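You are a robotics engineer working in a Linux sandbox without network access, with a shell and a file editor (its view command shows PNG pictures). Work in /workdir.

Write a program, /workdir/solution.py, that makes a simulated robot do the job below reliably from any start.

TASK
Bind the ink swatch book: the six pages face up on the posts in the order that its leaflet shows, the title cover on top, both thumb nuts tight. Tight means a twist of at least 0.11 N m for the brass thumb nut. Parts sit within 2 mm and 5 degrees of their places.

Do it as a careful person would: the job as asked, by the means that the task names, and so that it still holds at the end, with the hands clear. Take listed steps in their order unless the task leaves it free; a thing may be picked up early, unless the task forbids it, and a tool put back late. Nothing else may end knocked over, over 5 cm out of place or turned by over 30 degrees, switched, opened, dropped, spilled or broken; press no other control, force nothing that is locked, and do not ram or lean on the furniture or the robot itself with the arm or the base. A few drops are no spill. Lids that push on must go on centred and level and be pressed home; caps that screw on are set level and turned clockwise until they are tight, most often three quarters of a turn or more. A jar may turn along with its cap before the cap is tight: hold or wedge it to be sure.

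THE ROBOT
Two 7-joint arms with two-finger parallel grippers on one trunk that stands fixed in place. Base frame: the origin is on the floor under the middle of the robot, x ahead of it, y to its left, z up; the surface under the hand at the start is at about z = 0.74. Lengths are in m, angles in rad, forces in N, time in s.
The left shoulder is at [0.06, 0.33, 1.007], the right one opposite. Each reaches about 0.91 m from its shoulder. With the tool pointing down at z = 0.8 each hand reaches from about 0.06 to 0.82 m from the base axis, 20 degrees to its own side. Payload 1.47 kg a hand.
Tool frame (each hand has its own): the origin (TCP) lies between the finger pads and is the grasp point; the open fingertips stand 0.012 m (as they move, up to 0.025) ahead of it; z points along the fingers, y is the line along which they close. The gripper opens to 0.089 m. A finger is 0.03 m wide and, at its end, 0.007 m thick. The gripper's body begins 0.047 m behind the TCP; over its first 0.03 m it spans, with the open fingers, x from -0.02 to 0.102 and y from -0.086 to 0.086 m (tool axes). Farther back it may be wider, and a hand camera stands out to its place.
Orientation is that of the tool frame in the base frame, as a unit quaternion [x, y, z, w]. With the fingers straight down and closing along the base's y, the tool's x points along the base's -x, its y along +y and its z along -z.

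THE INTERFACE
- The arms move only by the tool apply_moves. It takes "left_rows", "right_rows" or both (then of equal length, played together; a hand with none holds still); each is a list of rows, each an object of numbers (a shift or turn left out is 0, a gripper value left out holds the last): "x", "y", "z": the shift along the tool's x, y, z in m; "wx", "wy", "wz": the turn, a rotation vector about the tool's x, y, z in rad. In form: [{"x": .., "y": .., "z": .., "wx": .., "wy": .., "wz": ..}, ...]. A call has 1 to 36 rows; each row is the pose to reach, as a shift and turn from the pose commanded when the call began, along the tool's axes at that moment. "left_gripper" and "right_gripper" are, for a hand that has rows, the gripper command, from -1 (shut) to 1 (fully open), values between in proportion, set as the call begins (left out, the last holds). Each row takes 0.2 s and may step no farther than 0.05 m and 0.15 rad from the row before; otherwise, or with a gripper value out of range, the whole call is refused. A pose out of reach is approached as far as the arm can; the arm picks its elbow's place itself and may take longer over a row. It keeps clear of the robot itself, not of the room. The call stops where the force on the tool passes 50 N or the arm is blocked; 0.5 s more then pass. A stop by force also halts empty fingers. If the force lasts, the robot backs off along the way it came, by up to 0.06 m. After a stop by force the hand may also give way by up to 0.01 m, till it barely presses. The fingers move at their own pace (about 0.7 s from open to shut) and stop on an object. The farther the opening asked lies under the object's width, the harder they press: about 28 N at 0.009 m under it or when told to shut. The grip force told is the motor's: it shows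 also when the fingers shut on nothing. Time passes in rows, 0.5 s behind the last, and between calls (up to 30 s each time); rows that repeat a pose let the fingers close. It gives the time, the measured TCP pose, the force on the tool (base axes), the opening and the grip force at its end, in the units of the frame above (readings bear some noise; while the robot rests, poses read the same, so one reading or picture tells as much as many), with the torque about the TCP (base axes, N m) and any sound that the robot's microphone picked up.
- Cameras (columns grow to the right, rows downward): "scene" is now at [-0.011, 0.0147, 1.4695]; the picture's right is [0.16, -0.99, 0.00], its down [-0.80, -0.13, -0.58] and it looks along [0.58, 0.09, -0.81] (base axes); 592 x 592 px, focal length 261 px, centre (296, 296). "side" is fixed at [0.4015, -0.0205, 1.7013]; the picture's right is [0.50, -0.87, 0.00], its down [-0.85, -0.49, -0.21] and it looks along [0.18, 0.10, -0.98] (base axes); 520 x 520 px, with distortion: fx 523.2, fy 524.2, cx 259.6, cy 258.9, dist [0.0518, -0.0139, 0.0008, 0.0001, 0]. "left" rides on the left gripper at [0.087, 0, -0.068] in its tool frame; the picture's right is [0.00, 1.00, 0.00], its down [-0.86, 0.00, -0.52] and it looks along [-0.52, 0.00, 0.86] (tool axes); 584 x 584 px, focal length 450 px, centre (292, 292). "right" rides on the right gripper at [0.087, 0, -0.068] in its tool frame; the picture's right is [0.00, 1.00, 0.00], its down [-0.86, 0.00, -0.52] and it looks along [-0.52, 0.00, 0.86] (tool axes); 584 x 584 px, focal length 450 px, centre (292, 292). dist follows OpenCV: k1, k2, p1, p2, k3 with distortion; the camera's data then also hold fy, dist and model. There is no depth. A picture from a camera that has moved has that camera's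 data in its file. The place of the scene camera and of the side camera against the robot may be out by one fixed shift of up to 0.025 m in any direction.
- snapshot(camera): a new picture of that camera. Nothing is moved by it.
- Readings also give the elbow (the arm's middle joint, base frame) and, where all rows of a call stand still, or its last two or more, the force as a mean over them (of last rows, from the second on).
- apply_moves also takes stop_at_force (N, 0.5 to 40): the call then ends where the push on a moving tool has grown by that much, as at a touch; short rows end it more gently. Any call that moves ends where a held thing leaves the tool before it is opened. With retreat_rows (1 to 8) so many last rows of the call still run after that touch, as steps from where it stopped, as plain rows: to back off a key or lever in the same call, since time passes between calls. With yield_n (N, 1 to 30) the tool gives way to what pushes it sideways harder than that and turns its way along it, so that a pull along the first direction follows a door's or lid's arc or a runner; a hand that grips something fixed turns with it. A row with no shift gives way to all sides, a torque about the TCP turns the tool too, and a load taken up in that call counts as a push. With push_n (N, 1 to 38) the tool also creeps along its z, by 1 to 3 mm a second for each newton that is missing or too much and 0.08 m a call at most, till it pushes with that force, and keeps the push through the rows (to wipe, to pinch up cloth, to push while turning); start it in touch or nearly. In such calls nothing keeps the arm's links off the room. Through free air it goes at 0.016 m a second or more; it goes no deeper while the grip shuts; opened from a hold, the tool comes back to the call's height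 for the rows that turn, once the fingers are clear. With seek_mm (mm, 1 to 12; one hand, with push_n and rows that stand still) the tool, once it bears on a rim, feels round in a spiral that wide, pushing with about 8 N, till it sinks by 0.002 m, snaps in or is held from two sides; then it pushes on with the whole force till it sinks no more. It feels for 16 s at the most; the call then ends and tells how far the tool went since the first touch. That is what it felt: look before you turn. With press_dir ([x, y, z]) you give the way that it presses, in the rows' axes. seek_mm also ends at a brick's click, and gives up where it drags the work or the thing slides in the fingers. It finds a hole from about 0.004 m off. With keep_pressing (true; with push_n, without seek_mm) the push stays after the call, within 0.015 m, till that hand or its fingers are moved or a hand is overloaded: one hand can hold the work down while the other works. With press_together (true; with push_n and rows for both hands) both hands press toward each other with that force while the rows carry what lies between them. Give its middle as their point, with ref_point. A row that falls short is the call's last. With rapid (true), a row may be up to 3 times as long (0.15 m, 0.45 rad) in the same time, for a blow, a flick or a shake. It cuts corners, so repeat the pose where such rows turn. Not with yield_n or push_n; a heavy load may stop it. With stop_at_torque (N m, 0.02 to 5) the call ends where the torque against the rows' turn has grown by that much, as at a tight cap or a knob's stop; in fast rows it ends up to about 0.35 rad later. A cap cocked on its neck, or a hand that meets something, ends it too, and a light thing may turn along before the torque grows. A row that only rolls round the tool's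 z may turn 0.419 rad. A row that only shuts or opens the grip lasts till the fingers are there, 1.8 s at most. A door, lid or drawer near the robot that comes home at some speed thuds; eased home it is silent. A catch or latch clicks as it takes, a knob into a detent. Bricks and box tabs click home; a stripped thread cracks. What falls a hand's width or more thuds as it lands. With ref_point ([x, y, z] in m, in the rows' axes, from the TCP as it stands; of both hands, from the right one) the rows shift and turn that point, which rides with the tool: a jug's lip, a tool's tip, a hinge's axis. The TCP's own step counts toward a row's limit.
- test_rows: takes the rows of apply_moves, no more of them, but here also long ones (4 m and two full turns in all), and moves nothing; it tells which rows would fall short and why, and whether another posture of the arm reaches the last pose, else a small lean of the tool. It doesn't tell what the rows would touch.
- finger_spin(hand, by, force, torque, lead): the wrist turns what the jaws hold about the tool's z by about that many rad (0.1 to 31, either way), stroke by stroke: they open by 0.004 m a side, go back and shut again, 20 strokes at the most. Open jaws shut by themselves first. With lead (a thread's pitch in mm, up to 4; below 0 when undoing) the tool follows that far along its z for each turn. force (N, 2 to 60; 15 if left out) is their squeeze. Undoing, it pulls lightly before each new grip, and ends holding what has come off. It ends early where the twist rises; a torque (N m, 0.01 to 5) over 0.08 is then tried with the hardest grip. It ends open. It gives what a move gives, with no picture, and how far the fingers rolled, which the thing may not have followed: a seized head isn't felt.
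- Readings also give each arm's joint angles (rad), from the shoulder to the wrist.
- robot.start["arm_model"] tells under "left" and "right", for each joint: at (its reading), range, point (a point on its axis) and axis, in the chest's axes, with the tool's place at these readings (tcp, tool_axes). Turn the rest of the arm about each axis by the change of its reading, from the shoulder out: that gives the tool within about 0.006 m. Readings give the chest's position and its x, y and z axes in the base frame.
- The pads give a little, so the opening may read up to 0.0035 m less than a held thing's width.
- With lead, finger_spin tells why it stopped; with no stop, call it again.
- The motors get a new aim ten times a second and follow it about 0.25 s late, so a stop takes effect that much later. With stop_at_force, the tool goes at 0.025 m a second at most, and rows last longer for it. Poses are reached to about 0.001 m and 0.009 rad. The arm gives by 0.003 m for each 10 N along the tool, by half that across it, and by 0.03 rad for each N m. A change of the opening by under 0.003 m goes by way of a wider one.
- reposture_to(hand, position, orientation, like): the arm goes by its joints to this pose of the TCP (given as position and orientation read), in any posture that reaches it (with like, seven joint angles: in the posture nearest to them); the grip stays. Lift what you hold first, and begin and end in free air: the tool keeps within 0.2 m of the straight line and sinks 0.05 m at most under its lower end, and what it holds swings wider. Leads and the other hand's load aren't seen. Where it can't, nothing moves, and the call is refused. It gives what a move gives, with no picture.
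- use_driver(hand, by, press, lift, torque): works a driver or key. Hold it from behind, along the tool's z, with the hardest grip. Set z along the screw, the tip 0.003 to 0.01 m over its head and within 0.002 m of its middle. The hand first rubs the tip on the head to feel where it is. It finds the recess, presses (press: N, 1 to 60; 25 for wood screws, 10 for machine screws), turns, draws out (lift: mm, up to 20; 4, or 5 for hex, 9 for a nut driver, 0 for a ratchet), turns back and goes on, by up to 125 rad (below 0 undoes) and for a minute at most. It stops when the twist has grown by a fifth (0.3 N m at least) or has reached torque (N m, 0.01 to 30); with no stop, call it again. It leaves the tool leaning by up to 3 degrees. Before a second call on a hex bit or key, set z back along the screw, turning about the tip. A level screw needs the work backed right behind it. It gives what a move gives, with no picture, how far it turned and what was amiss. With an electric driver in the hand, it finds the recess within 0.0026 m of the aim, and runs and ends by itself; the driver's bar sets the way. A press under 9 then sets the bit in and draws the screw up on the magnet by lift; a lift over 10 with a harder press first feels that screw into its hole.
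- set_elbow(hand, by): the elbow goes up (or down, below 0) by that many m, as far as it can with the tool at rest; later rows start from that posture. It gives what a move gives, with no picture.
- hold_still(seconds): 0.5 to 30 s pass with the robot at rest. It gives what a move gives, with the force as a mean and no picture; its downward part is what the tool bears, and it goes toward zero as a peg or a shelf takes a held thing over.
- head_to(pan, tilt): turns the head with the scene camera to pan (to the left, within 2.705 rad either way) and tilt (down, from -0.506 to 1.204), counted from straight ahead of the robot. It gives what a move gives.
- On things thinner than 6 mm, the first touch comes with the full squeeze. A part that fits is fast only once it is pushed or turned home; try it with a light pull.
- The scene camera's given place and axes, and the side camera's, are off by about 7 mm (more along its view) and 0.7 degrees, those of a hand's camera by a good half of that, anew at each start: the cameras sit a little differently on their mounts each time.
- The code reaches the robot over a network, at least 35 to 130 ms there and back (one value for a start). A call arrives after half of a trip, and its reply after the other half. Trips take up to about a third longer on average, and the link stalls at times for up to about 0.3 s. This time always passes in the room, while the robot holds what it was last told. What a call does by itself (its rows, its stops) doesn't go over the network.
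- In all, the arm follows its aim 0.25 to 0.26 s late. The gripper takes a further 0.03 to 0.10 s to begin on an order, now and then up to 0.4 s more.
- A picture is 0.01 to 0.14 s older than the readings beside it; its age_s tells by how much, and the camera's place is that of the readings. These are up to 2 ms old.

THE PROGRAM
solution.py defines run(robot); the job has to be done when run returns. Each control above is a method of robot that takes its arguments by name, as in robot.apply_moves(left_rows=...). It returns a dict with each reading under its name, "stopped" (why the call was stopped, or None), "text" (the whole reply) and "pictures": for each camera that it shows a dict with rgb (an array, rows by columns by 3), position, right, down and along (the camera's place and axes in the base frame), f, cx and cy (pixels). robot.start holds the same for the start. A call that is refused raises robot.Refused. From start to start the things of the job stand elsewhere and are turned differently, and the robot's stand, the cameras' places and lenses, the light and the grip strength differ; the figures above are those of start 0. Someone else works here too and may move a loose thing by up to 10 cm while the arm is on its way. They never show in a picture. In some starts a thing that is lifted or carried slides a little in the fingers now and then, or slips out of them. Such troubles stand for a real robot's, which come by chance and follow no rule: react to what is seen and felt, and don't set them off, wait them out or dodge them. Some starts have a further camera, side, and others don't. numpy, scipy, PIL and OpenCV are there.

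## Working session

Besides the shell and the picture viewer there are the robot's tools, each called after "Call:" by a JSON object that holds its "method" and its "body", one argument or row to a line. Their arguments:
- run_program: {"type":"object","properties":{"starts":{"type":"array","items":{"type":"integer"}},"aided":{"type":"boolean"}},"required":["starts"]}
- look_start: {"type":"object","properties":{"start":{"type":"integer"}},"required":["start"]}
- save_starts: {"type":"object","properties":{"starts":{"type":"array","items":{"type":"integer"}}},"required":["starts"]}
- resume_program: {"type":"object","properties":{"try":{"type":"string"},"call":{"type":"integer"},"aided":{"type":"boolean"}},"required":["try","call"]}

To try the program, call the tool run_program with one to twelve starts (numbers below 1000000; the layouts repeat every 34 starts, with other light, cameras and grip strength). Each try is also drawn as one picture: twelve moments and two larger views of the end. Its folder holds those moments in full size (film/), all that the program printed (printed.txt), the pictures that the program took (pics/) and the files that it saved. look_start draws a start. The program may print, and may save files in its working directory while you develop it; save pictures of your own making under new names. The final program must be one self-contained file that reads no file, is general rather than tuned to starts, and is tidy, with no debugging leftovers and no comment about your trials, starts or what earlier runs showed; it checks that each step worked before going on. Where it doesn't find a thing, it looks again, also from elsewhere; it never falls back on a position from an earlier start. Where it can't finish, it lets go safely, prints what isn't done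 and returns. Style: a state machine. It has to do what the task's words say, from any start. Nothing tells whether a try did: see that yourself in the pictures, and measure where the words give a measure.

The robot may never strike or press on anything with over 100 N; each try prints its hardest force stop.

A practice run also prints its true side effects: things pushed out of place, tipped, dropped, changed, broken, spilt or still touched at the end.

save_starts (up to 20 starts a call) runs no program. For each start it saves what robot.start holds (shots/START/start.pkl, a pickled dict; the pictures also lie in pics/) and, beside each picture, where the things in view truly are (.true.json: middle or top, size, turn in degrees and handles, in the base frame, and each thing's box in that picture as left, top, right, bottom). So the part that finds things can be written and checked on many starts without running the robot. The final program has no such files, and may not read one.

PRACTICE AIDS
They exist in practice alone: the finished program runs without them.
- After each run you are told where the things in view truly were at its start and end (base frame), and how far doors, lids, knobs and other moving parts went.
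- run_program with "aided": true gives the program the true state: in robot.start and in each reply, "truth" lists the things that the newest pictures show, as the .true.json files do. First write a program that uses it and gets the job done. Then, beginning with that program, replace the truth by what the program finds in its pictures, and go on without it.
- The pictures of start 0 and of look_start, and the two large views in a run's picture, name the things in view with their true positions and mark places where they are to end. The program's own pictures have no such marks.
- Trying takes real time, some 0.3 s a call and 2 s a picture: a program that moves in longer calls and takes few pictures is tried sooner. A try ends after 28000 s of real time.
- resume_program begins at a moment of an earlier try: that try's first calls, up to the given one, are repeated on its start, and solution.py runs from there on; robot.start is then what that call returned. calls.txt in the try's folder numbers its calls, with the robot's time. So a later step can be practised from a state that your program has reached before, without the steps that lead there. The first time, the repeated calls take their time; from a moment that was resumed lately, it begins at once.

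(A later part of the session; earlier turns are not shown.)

```bash
cd /workdir && cat src/c_view.py src/d_sheet.py src/e_nut.py
```

```text
# ---------------------------------------------------------------- pictures
def sample(image, pixels):
    """Bilinear values of an image at pixel positions of any shape (..., 2)."""
    flat = np.asarray(pixels, np.float32).reshape(-1, 2)
    count = len(flat)
    flat = np.vstack([flat, np.zeros((1024 - count % 1024, 2), np.float32)]).reshape(-1, 1024, 2)
    values = cv2.remap(image, flat, None, cv2.INTER_LINEAR, borderMode=cv2.BORDER_REPLICATE)
    return values.reshape(-1, *image.shape[2:])[:count].reshape(np.shape(pixels)[:-1] + image.shape[2:])


def blur(image, sigma):
    return cv2.GaussianBlur(image, (0, 0), sigma)


class View:
    """One picture of a hand camera, with the means to go between pixels and places."""

    def __init__(self, picture, hand):
        self.hand = hand
        self.opening = hand.opening
        self.rgb = blur(np.asarray(picture["rgb"], np.float32)[..., :3], 0.6)
        red, green, blue = np.moveaxis(np.log(self.rgb + 8), 2, 0)
        glare = np.clip((self.rgb[..., 0] - 240) / 12, 0, 1) * np.clip((green - blue) / 0.12, 0, 1)
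        self.brass = np.maximum(1.6 * green - 0.6 * red - blue, np.where(glare > 0, 0.6 * glare, -1)).astype(np.float32)
        self.warmth = blur(red - blue, 1.0)
        u, _, vt = np.linalg.svd(np.column_stack([picture["right"], picture["down"], picture["along"]]))
        self.reported = Pose(picture["position"], u @ vt)
        self.focal = np.array([picture["f"], picture.get("fy", picture["f"])], float)
        self.centre = np.array([picture["cx"], picture["cy"]], float) - 0.5
        self.clear = self.mask_fingers()

    @property
    def tool(self):
        return self.reported.shifted(self.hand.frame_error) @ MOUNT.inverse()

    @property
    def camera(self):
        return self.reported.shifted(self.hand.frame_error) @ self.hand.mount_error

    def mask_fingers(self):
        clear = np.zeros(self.rgb.shape[:2], np.uint8)
        clear[4:-4, 4:-4] = 1
        tip, inner = tip_reach(self.opening), self.opening / 2
        for side in (-1, 1):
            hull = np.vstack([grid([-0.016, 0.016], [inner - 0.001, inner + 0.008], [tip + 0.001, tip - 0.03]),
                              grid([-0.018, 0.018], [inner - 0.001, inner + 0.03], [tip - 0.04, -0.06])])
            pixels = self.pixels(self.tool.place(hull * [1, side, 1]))
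            cv2.fillConvexPoly(clear, cv2.convexHull(pixels.round().astype(np.int32)), 0)
        return clear

    def pixels(self, points):
        local = self.camera.local(points)
        return local[..., :2] / np.maximum(local[..., 2:], 0.01) * self.focal + self.centre

    def rays(self, pixels):
        flat = (np.asarray(pixels) - self.centre) / self.focal
        return unit(np.concatenate([flat, np.ones_like(flat[..., :1])], axis=-1) @ self.camera.R.T)

    def on_level(self, pixels, z):
        rays, origin = self.rays(pixels), self.camera.p
        return origin + rays * (z - origin[2]) / np.minimum(rays[..., 2:], -1e-3)

    def shows(self, points):
        return sample(self.clear, self.pixels(points)) > 0

    def flatten(self, image, plane, size, step):
        """The image as it lies on a plane: columns along the plane's x, rows along its y, centred on its origin."""
        camera = self.camera
        corner = plane.place([-(size[0] - 1) * step / 2, -(size[1] - 1) * step / 2, 0])
        lens = np.array([[self.focal[0], 0, self.centre[0]], [0, self.focal[1], self.centre[1]], [0, 0, 1]])
        warp = lens @ camera.R.T @ np.column_stack([plane.R[:, 0] * step, plane.R[:, 1] * step, corner - camera.p])
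        return cv2.warpPerspective(image, warp, size, flags=cv2.INTER_LINEAR | cv2.WARP_INVERSE_MAP)


# ---------------------------------------------------------------- fitting shapes to pictures
BRIGHTER, DARKER, BRASS, DIFFERENT = range(4)
PRINT, HOLE, OUTLINE, METAL = range(4)
FIT_TOLERANCE = np.array([1.0, 1.0, 1.0, 1.3])      # pixels, for each kind of edge


class Edges:
    """Points on a part's edges, each with the directions along the edge and across it from inside to outside.

    inside tells how the inside looks against the outside. Edges of one kind share an offset in the fit,
    which takes up the effect of blur and shading.
    """

    def __init__(self, points, along, across, inside, kind):
        self.points = np.asarray(points, float).reshape(-1, 3)
        self.along, self.across = (np.broadcast_to(v, self.points.shape) for v in (along, across))
        self.inside, self.kind = (np.broadcast_to(v, len(self.points)) for v in (inside, kind))

    def fields(self):
        return self.points, self.along, self.across, self.inside, self.kind

    def __add__(self, other):
        return Edges(*(np.concatenate(pair) for pair in zip(self.fields(), other.fields())))

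    def __getitem__(self, keep):
        return Edges(*(field[keep] for field in self.fields()))

    def facing(self, eye):
        return np.sum(self.across * (eye - self.points), axis=1) > 0

    def silhouette(self, eye, thickness):
        """For the top outline of a slab: on the sides that face the eye, the lower edge instead."""
        return Edges(self.points - np.outer(self.facing(eye), UP * thickness), *self.fields()[1:])


def line_edges(a, b, across, inside, kind, spacing=0.002):
    run = np.subtract(b, a)
    return Edges(np.linspace(a, b, max(2, round(np.linalg.norm(run) / spacing))), unit(run), across, inside, kind)


def box_edges(x0, y0, x1, y1, inside, kind, corner=0.0015):
    return (line_edges([x0 + corner, y0, 0], [x1 - corner, y0, 0], [0, -1, 0], inside, kind)
            + line_edges([x0 + corner, y1, 0], [x1 - corner, y1, 0], [0, 1, 0], inside, kind)
            + line_edges([x0, y0 + corner, 0], [x0, y1 - corner, 0], [-1, 0, 0], inside, kind)
            + line_edges([x1, y0 + corner, 0], [x1, y1 - corner, 0], [1, 0, 0], inside, kind))


def ring(count):
    angles = np.arange(count) * 2 * math.pi / count
    return np.column_stack([np.cos(angles), np.sin(angles), np.zeros(count)])


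def ring_edges(centre, radius, count, inside, kind):
    return Edges(np.add(centre, radius * ring(count)), np.cross(UP, ring(count)), ring(count), inside, kind)


def wall_edges(foot, height, radius, eye, inside, kind, spacing=0.0012):
    """The two sides of an upright cylinder as they are seen from the eye."""
    side = unit(np.cross(UP, eye - foot))
    one, other = (line_edges(foot + s * radius, foot + s * radius + UP * height, s, inside, kind, spacing) for s in (side, -side))
    return one + other


class Part:
    """A thing with a known shape. slack says how far a fit may take it from its anchor (shifts, then turns)."""

    def __init__(self, pose, slack):
        self.pose, self.anchor, self.slack = pose, pose, np.array(slack, float)
        self.support = 0.0                 # the share of its edges in view that the last fit found
        self.seen = 0.0                    # the share of its edges that was in view

    def edges(self, eye):
        """The edges that show from this point; both in the part's own frame."""
        raise NotImplementedError


class Match:
    """The edges of one part as found in one picture, within reach (pixels) of where they are expected."""

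    def __init__(self, part, view, reach):
        self.part, self.view = part, view
        edges = part.edges(part.pose.local(view.camera.p))
        self.total = len(edges.points)
        edges = edges[view.shows(part.pose.place(edges.points))]
        self.points, self.kind = edges.points, edges.kind
        pixels, along, across = (view.pixels(part.pose.place(edges.points + 1e-4 * way)) for way in (0, edges.along, edges.across))
        along = unit(along - pixels)
        self.normal = along[:, ::-1] * [1, -1]
        self.normal *= np.sign(np.sum(self.normal * (across - pixels), axis=1))[:, None]
        steps = np.arange(-reach - 1.5, reach + 1.51, 0.5)
        lines = pixels[:, None] + steps[:, None] * self.normal[:, None]
        colour, brass = (sum(sample(image, lines + k * along[:, None]) for k in (-1, 0, 1)) / 3 for image in (view.rgb, view.brass))
        fall = (colour[:, :-4] - colour[:, 4:]) / (colour.mean(axis=(1, 2))[:, None, None] + 15)
        brass_fall = 0.6 * (brass[:, :-4] - brass[:, 4:])
        inside = edges.inside[:, None]
        response = np.select([inside == BRIGHTER, inside == DARKER, inside == BRASS], [fall.mean(axis=2), -fall.mean(axis=2), brass_fall],
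                             np.sqrt((fall ** 2).mean(axis=2) + 0.3 * brass_fall ** 2))
        steps = steps[2:-2]
        peaks = (response[:, 1:-1] >= response[:, :-2]) & (response[:, 1:-1] >= response[:, 2:])
        merit = peaks * np.clip(response[:, 1:-1], 0, None) ** 0.5 * np.exp(-(steps[1:-1] / reach) ** 2)
        best, rows = merit.argmax(axis=1) + 1, np.arange(len(pixels))
        before, top, after = (response[rows, best + k] for k in (-1, 0, 1))
        shift = steps[best] + np.clip(0.25 * (before - after) / np.minimum(before - 2 * top + after, -1e-6), -0.5, 0.5)
        self.found = pixels + shift[:, None] * self.normal
        self.weight = np.clip((top - 0.02) / 0.06, 0, 1) * (merit[rows, best - 1] > 0)

    def linearise(self):
        """Residuals in pixels, and how they change as the part and as the camera's mount is moved."""
        camera, points = self.view.camera, self.part.pose.place(self.points)
        seen = camera.local(points)
        normal = self.normal * self.view.focal / seen[:, 2:]
        gradient = np.column_stack([normal, -np.sum(normal * seen[:, :2], axis=1) / seen[:, 2]])
        by_mount = -np.column_stack([gradient, np.cross(seen, gradient)])
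        gradient = gradient @ camera.R.T
        by_part = np.column_stack([gradient, np.cross(points - self.part.pose.p, gradient)])
        return np.sum(self.normal * (self.view.pixels(points) - self.found), axis=1), by_part, by_mount


def adjust(parts, matches, widths, calibrate=None):
    """Robust least squares on matched edges: moves the parts, and the camera mount of the hand to calibrate."""
    count = 6 * len(parts)
    growth = np.zeros(4)
    stiffness = np.r_[np.concatenate([part.slack for part in parts]), [0.02 if calibrate else 1e-8] * 6, [0.1] * 4] ** -2.0
    for width in widths:
        strayed = [np.r_[part.pose.p - part.anchor.p, turn_vector(part.pose.R @ part.anchor.R.T)] for part in parts]
        H, g = np.diag(stiffness), stiffness * np.r_[np.concatenate(strayed), np.zeros(6), growth]
        for match in matches:
            residual, by_part, by_mount = match.linearise()
            residual = residual + growth[match.kind]
            weight = match.weight / (1 + (residual / width) ** 2) ** 2
            J = np.column_stack([by_part, by_mount, np.eye(4)[match.kind]])
            index = np.r_[6 * parts.index(match.part) + np.arange(6), count + np.arange(10)]
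            H[np.ix_(index, index)] += J.T @ (J * weight[:, None])
            g[index] += J.T @ (weight * residual)
        scale = np.diag(H) ** -0.5
        step = -scale * np.linalg.solve(H * scale * scale[:, None], g * scale)
        for part, own in zip(parts, step[:count].reshape(-1, 6)):
            part.pose = part.pose.nudged(own)
        if calibrate:
            calibrate.mount_error = calibrate.mount_error @ Pose(step[count:count + 3], turn(step[count + 3:count + 6]))
        growth += step[-4:]
    for part in parts:
        own = [match for match in matches if match.part is part]
        hits = sum(np.sum((np.abs(match.linearise()[0] + growth[match.kind]) < FIT_TOLERANCE[match.kind]) & (match.weight > 0.3)) for match in own)
        part.support = hits / max(sum(len(match.points) for match in own), 20)
        part.seen = max((len(match.points) / match.total for match in own), default=0.0)


def fit(parts, views, reaches=(8, 5, 3, 2), calibrate=None):
    """Move the parts till their edges lie on those in the pictures."""
    for reach in reaches:
        matches = [Match(part, view, reach) for part in parts for view in views]
        adjust(parts, matches, (reach, 0.5 * reach, 0.3 * reach), calibrate)


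def match_pattern(view, image, plane, extent, pattern, step, least, most, turns=range(0, 360, 10)):
    """Places on a plane where the image resembles a pattern of that pixel size: poses of its middle, best first."""
    size, found = (round(extent / step),) * 2, []
    for angle in turns:
        turned = plane @ level([0, 0, 0], angle * DEG)
        flat = view.flatten(image, turned, size, step)
        score = cv2.matchTemplate(flat, pattern, cv2.TM_CCOEFF_NORMED)
        for row, column in np.argwhere((score > least) & (score >= cv2.dilate(score, np.ones((9, 9), np.uint8)))):
            middle = (np.array([column, row]) + (np.array(pattern.shape[::-1]) - size[0]) / 2) * step
            pose = Pose(turned.place([*middle, 0]), turned.R)
            if flat[row:row + pattern.shape[0], column:column + pattern.shape[1]].std() > 0.04 and view.shows(pose.p):
                found.append((score[row, column], pose))
    best = []
    for _, pose in sorted(found, key=lambda item: -item[0]):
        if all(np.linalg.norm(pose.p - other.p) > 0.015 or pose.R[:, 0] @ other.R[:, 0] < 0.5 for other in best):
            best.append(pose)
    return best[:most]


def paint(bounds, step, boxes):
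    """A pattern over bounds (x0, y0, x1, y1) from boxes (x0, y0, x1, y1, value), and the place of its middle."""
    x, y = np.meshgrid(np.arange(bounds[0], bounds[2], step), np.arange(bounds[1], bounds[3], step))
    pattern = np.zeros(x.shape, np.float32)
    for x0, y0, x1, y1, value in boxes:
        cover = np.clip(np.minimum(x - x0, x1 - x) / step + 0.5, 0, 1) * np.clip(np.minimum(y - y0, y1 - y) / step + 0.5, 0, 1)
        pattern += cover * (value - pattern)
    return blur(pattern, 0.7), np.array([x.mean(), y.mean(), 0.0])


# ---------------------------------------------------------------- the sheets, the posts and the leaflet
ON_A_LEVEL = (0.02, 0.02, 0.02, 0.0005, 0.0005, 0.3)
SHIFTED = (0.003, 0.003, 0.0001, 0.0001, 0.0001, 0.03)
HARDLY_MOVED = (0.0003, 0.0003, 0.0001, 0.0001, 0.0001, 0.01)
ANYHOW = (0.02, 0.02, 0.02, 0.2, 0.2, 0.3)
PATTERN_STEP = 0.0015
CLEARLY_SEEN = 0.74                        # the share of a part's edges that must be found to be sure of it


def hue_and_saturation(rgb):
    hsv = cv2.cvtColor(np.asarray(rgb, np.float32).reshape(-1, 1, 3), cv2.COLOR_RGB2HSV).reshape(np.shape(rgb))
    return hsv[..., 0], hsv[..., 1]


def nearest_ink(rgb):
    """For colours under white light: indexes into INKS, and whether a colour is near enough to its ink."""
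    hue, saturation = hue_and_saturation(rgb)
    off = np.abs((hue[..., None] - np.array(INK_HUES) + 180) % 360 - 180)
    grey = saturation < 0.33
    return np.where(grey, len(INK_HUES), off.argmin(axis=-1)), grey | (off.min(axis=-1) < 24)


class Sheet(Part):
    """A page or the title cover. Its origin is the middle of its printed face, its holes lie toward +y."""

    def __init__(self, name, pose, slack=ANYHOW):
        super().__init__(pose, slack)
        self.name = name
        self.size = sheet_size(name)
        self.face = ring_edges(HOLES[0], HOLE_RADIUS, 14, DARKER, HOLE) + ring_edges(HOLES[1], HOLE_RADIUS, 14, DARKER, HOLE)
        for box in [LABEL] if name == TITLE else SWATCHES:
            self.face += box_edges(*box[:4], BRIGHTER, PRINT)
        x, y = self.size[0] / 2, self.size[1] / 2
        self.outline = box_edges(-x, -y, x, y, DIFFERENT, OUTLINE, corner=0.005)

    def edges(self, eye):
        return self.face + self.outline.silhouette(eye, self.size[2])

    def colour(self, view, x0, y0, x1, y1):
        points = self.pose.place(grid(np.linspace(x0, x1, 9)[2:-2], np.linspace(y0, y1, 9)[2:-2], [0]))
        points = points[view.shows(points)]
        return np.median(sample(view.rgb, view.pixels(points)), axis=0) if len(points) else None

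    def read_name(self, view):
        """What this sheet is by its colour, with the palest swatch as the measure of white; None if that is unclear."""
        if self.name == TITLE:
            return TITLE
        ground, pale = self.colour(view, -0.04, 0.002, 0.04, 0.026), self.colour(view, *SWATCHES[-1][:4])
        if ground is None or pale is None:
            return None
        tint = SWATCHES[-1][4]
        index, near = nearest_ink(ground / np.maximum((pale - (1 - tint) * ground) / tint, 1))
        return INKS[index] if near else None


def refit_sheet(name, guess, views, in_view=0.55):
    """The sheet as the pictures show it near a guessed pose, with at least that share of it in view, or None."""
    best = None
    starts = [np.zeros(6)] + [sign * step for step in np.diag([0.005, 0.005, 0.005, 0.25, 0.2, 0.1]) for sign in (1, -1)]
    for tried, start in enumerate(starts):
        sheet = Sheet(name, guess)
        sheet.pose = (best.pose if best and best.support > 0.7 else guess) @ Pose(start[:3], turn(start[3:]))
        span = 0.004 * views[0].focal[0] / np.linalg.norm(guess.p - views[0].camera.p)
        fit([sheet], views, (max(span, 4), max(0.6 * span, 3), max(0.35 * span, 2), 2, 2))
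        if best is None or sheet.support > best.support:
            best = sheet
        if best.support > 0.88 or (best.support < 0.25 and tried == 2):
            break
    return best if best.support > 0.6 and best.seen > in_view else None


def find_sheets(view, planes, extent, names=(*INKS, TITLE)):
    """The sheets that a picture shows at about the height and the slant of any of these planes, by name."""
    image = blur(np.log(view.rgb.min(axis=2) + 20), 0.0006 * view.focal[0] / np.linalg.norm(planes[0].p - view.camera.p))
    kinds = [(INKS[0], 8, paint((0.0, -0.024, 0.047, 0.011), PATTERN_STEP, SWATCHES))] * any(name in INKS for name in names)
    kinds += [(TITLE, 4, paint((-0.046, -0.026, 0.046, 0.012), PATTERN_STEP, [(*LABEL, 1.0)]))] * (TITLE in names)
    sheets = {}
    for plane, (kind, most, (pattern, middle)) in itertools.product(planes, kinds):
        for pose in match_pattern(view, image, plane, extent, pattern, PATTERN_STEP, 0.6, most):
            guess = Pose(view.on_level(view.pixels(pose.place(-middle)), plane.p[2]), pose.R)
            sheet = refit_sheet(kind, guess, [view])
            name = sheet and sheet.support > CLEARLY_SEEN and sheet.read_name(view)
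            if name in names and (name not in sheets or sheet.support > sheets[name].support):
                sheet.name, sheets[name] = name, sheet
    return sheets


class PostCover(Part):
    """The back cover in its nest, with a stack of some height on it. Its frame is like a sheet's."""

    def __init__(self, pose, slack, stack=0.0, bare=(True, True)):
        super().__init__(pose, slack)
        self.stack, self.holes = stack, HOLES[list(bare)]
        x, y = COVER_SIZE[0] / 2, COVER_SIZE[1] / 2
        self.outline = box_edges(-x, -y, x, y, DIFFERENT, OUTLINE, corner=NEST_ARM - NEST_WALL + 0.002)

    def edges(self, eye):
        edges = self.outline.silhouette(eye, COVER_SIZE[2])
        if self.stack:
            edges = edges[edges.facing(eye)]
        for hole in self.holes:
            foot = hole + UP * self.stack
            tip = ring_edges(hole + UP * POST_HEIGHT, POST_TIP_RADIUS, 12, DIFFERENT, METAL)
            edges += wall_edges(foot + UP * 0.001, POST_HEIGHT - self.stack - 0.003, POST_RADIUS, eye, DIFFERENT, METAL)
            edges += tip[~tip.facing(eye)]
            if not self.stack:
                base = ring_edges(foot, POST_RADIUS, 12, DARKER, METAL)
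                edges += base[base.facing(eye)]
        return edges


def refit_cover(guess, views, slack, stack, bare=(True, True)):
    """The best fit of the back cover and its posts near a guessed pose."""
    best = None
    for shift in [np.zeros(3), *0.003 * ring(6), *0.006 * ring(12)]:
        cover = PostCover(guess, slack, stack, bare)
        cover.pose = guess.shifted(shift)
        fit([cover], views, (5, 3, 2, 2))
        if best is None or cover.support > best.support + 0.03:
            best = cover
        if best.support > 0.88:
            break
    return best


def cover_level(sheets):
    """How high the back cover's face is, judged by sheets of which most lie on risers."""
    return np.median([sheet.pose.p[2] - sheet.size[2] for sheet in sheets.values()]) - RISER_SIZE[2] + COVER_SIZE[2]


def find_cover(view, plane, extent):
    """The back cover with its posts as a picture shows it, or None."""
    x, y = COVER_SIZE[0] / 2, COVER_SIZE[1] / 2
    boxes = [(-x, -y, x, y, 1.0)]
    for sx, sy in itertools.product((-1, 1), repeat=2):
        xs, ys = (sorted(s * (v + NEST_WALL - np.array([0, NEST_ARM]))) for s, v in ((sx, x), (sy, y)))
        boxes.append((xs[0], ys[0], xs[1], ys[1], 1.0))
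    pattern, middle = paint((-0.068, -0.05, 0.068, 0.05), 0.002, boxes)
    covers = [PostCover(pose @ Pose(-middle), (0.02, 0.02, 0.001, 0.001, 0.001, 0.3))
              for pose in match_pattern(view, view.warmth, plane, extent, pattern, 0.002, 0.7, 4)]
    for cover in covers:
        fit([cover], [view], (5, 3, 2, 2))
    return max((cover for cover in covers if cover.support > 0.78 and cover.seen > 0.9), key=lambda c: c.support, default=None)


def read_leaflet(view, plane):
    """The inks in the order of the leaflet's steps, or None. Each step shows its new page as a patch of full colour."""
    size, step = (760, 280), 0.001
    flat, clear = view.flatten(view.rgb, plane, size, step), view.flatten(view.clear, plane, size, step) > 0
    brightness = flat.min(axis=2)
    if clear.mean() < 0.3:
        return None
    flat /= np.median(flat[clear & (brightness > np.percentile(brightness[clear], 85))], axis=0)
    index, near = nearest_ink(flat)
    full = clear & near & np.where(index == len(INK_HUES), flat.max(axis=2) < 0.42, flat.min(axis=2) < 0.42)
    patches = []
    for k in range(len(INKS)):
        mask = cv2.morphologyEx((full & (index == k)).astype(np.uint8), cv2.MORPH_CLOSE, np.ones((3, 3), np.uint8))
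        share = blur(cv2.erode(mask, np.ones((7, 7), np.uint8)).astype(np.float32), 9)
        patches.append((share.max(), *np.unravel_index(share.argmax(), share.shape)))
    strength, up, right = np.array(patches).T
    if strength.min() < max(0.2, 0.55 * np.median(strength)):
        return None
    downward_order = np.argsort(-up)
    row = np.empty(len(INKS))
    row[downward_order] = np.r_[0, np.cumsum(-np.diff(up[downward_order]) * step > 0.035)]
    return [INKS[k] for k in np.lexsort((right, row))]


def leaflet_foot(views, board):
    """How far from the board's middle, toward its far side, the leaflet's paper first shows on the table."""
    near, step, size = BOARD_SIZE[1] / 2 + 0.008, 0.002, (330, 100)
    strip = board @ Pose([0, near + size[1] * step / 2, -BOARD_SIZE[2]])
    firsts = []
    for view in views:
        clear, warmth = view.flatten(view.clear, strip, size, step) > 0, view.flatten(view.warmth, strip, size, step)
        if clear[:3].sum() > 150:
            paper = (clear & (warmth < np.median(warmth[:3][clear[:3]]) - 0.2)).astype(np.uint8)
            ends = cv2.erode(paper, np.ones((3, 15), np.uint8)).any(axis=1) | ~clear.any(axis=1)
            firsts.append(np.argmax(np.r_[ends, True]))
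    return near + (min(firsts, default=6) - 2) * step


# ---------------------------------------------------------------- the nuts
LOOSE_NUT = (0.01, 0.01, 0.01, 0.5, 0.5, 0.5)


def sight_passes(eye, points, solid):
    """For lines of sight through points: whether each meets an upright cylinder, and whether before its point."""
    radius, low, high = solid
    run = points - eye
    rise = np.where(np.abs(run[:, 2]) < 1e-9, 1e-9, run[:, 2])
    enters, leaves = np.sort([(low - eye[2]) / rise, (high - eye[2]) / rise], axis=0)
    nearest = np.clip(-(run[:, :2] @ eye[:2]) / np.maximum(np.sum(run[:, :2] ** 2, axis=1), 1e-12), enters, leaves)
    return np.linalg.norm(eye[:2] + nearest[:, None] * run[:, :2], axis=1) < radius, nearest < 1


class Nut(Part):
    """A thumb nut. Its origin is the middle of the knurled disc, and z points away from the collar."""

    def __init__(self, pose, slack=LOOSE_NUT):
        super().__init__(pose, slack)

    @property
    def axis(self):
        return self.pose.R[:, 2]

    def edges(self, eye):
        end = NUT_DISC / 2 if eye[2] > 0 else -NUT_FOOT
        edges = ring_edges(UP * end, BORE_RADIUS, 24, DARKER, HOLE)
        if abs(eye[2]) < 0.25 * np.linalg.norm(eye):
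            edges = edges[:0]
        for solid, other in (NUT_SOLIDS, NUT_SOLIDS[::-1]):
            radius, low, high = solid
            own = wall_edges(UP * (low + 0.0007), high - low - 0.0014, radius, eye, BRASS, METAL)
            for z, face_shows in ((low, eye[2] < low), (high, eye[2] > high)):
                rim = ring_edges(UP * z, radius, round(4000 * radius), BRASS, METAL)
                wall_shows = rim.facing(eye)
                rim.inside = np.where(wall_shows & face_shows, DIFFERENT, BRASS)
                own += rim[wall_shows | face_shows]
            meets, before = sight_passes(eye, own.points, other)
            own.inside = np.where(meets, DIFFERENT, own.inside)
            if solid is NUT_SOLIDS[1]:
                before = np.full(len(meets), eye[2] > high)
            edges += own[~(meets & before)]
        return edges


def brass_spots(view, z):
    """Places at about the height z where a picture shows a brass thing of a nut's size, most likely first."""
    step, size = 0.001, (720, 720)
    plane = level(view.on_level(view.centre, z))
    brass, clear = view.flatten(view.brass, plane, size, step), view.flatten(view.clear, plane, size, step)
    core = cv2.erode(cv2.medianBlur(brass, 5), np.ones((3, 3), np.uint8))
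    spots = []
    smooth = blur(core, 3.5)
    for row, column in np.argwhere((smooth >= cv2.dilate(smooth, np.ones((21, 21), np.uint8))) & (smooth > 0.25) & (clear > 0)):
        around = sample(brass, np.array([column, row]) + 16 * ring(24)[:, :2])
        contrast = smooth[row, column] - np.percentile(around, 75)
        if contrast > 0.14:
            spots.append((contrast, plane.place([(column - 359.5) * step, (row - 359.5) * step, 0])))
    return [place for _, place in sorted(spots, key=lambda spot: -spot[0])]


def meeting_point(views, places):
    """The point nearest to each view's line of sight through its own place."""
    across = [np.eye(3) - np.outer(ray, ray) for ray in (unit(place - view.camera.p) for view, place in zip(views, places))]
    return np.linalg.solve(sum(across) + 0.01 * np.eye(3), sum(A @ place for A, place in zip(across, places)) + 0.01 * np.mean(places, axis=0))


def best_nut(poses, views, slack, anchor=None):
    """The best fit of a nut from several first guesses."""
    nuts = [Nut(anchor or pose, slack) for pose in poses]
    span = 0.003 * views[0].focal[0] / np.linalg.norm(poses[0].p - views[0].camera.p)
    for nut, pose in zip(nuts, poses):
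        nut.pose = pose
        fit([nut], views, (span, 0.6 * span, max(0.4 * span, 2)))
    nuts = sorted(nuts, key=lambda nut: -nut.support)[:5]
    for nut in nuts:
        fit([nut], views, (3, 2, 2))
    return max(nuts, key=lambda nut: nut.support)


def measure_nut(views, near):
    """The nut that several pictures show near a place, lying in any way, or None."""
    sightings = []
    for view in views:
        expected = sightings[0][1] if sightings else near
        spot = min(brass_spots(view, near[2]), key=lambda spot: np.linalg.norm(spot - expected), default=None)
        if spot is not None and np.linalg.norm(spot - near) < 0.03:
            sightings.append((view, spot))
    if len(sightings) < 2:
        return None
    views, places = zip(*sightings)
    middle = meeting_point(views, places)
    first = best_nut([Pose(middle, turn(UP * around * DEG) @ turn([0, tilt * DEG, 0]))
                      for tilt, count in ((0, 1), (35, 8), (80, 12), (130, 6), (180, 1))
                      for around in np.arange(count) * 360 / count], views, LOOSE_NUT)
    second = best_nut([first.pose @ Pose(UP * shift, turn([flip, 0, 0]) @ turn(lean))
                       for flip in (0, math.pi) for shift in (-0.002, 0, 0.002) for lean in [np.zeros(3), *0.2 * ring(4)]],
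                      views, LOOSE_NUT)
    nut = max(first, second, key=lambda nut: nut.support)
    return nut if nut.support > 0.55 else None
```

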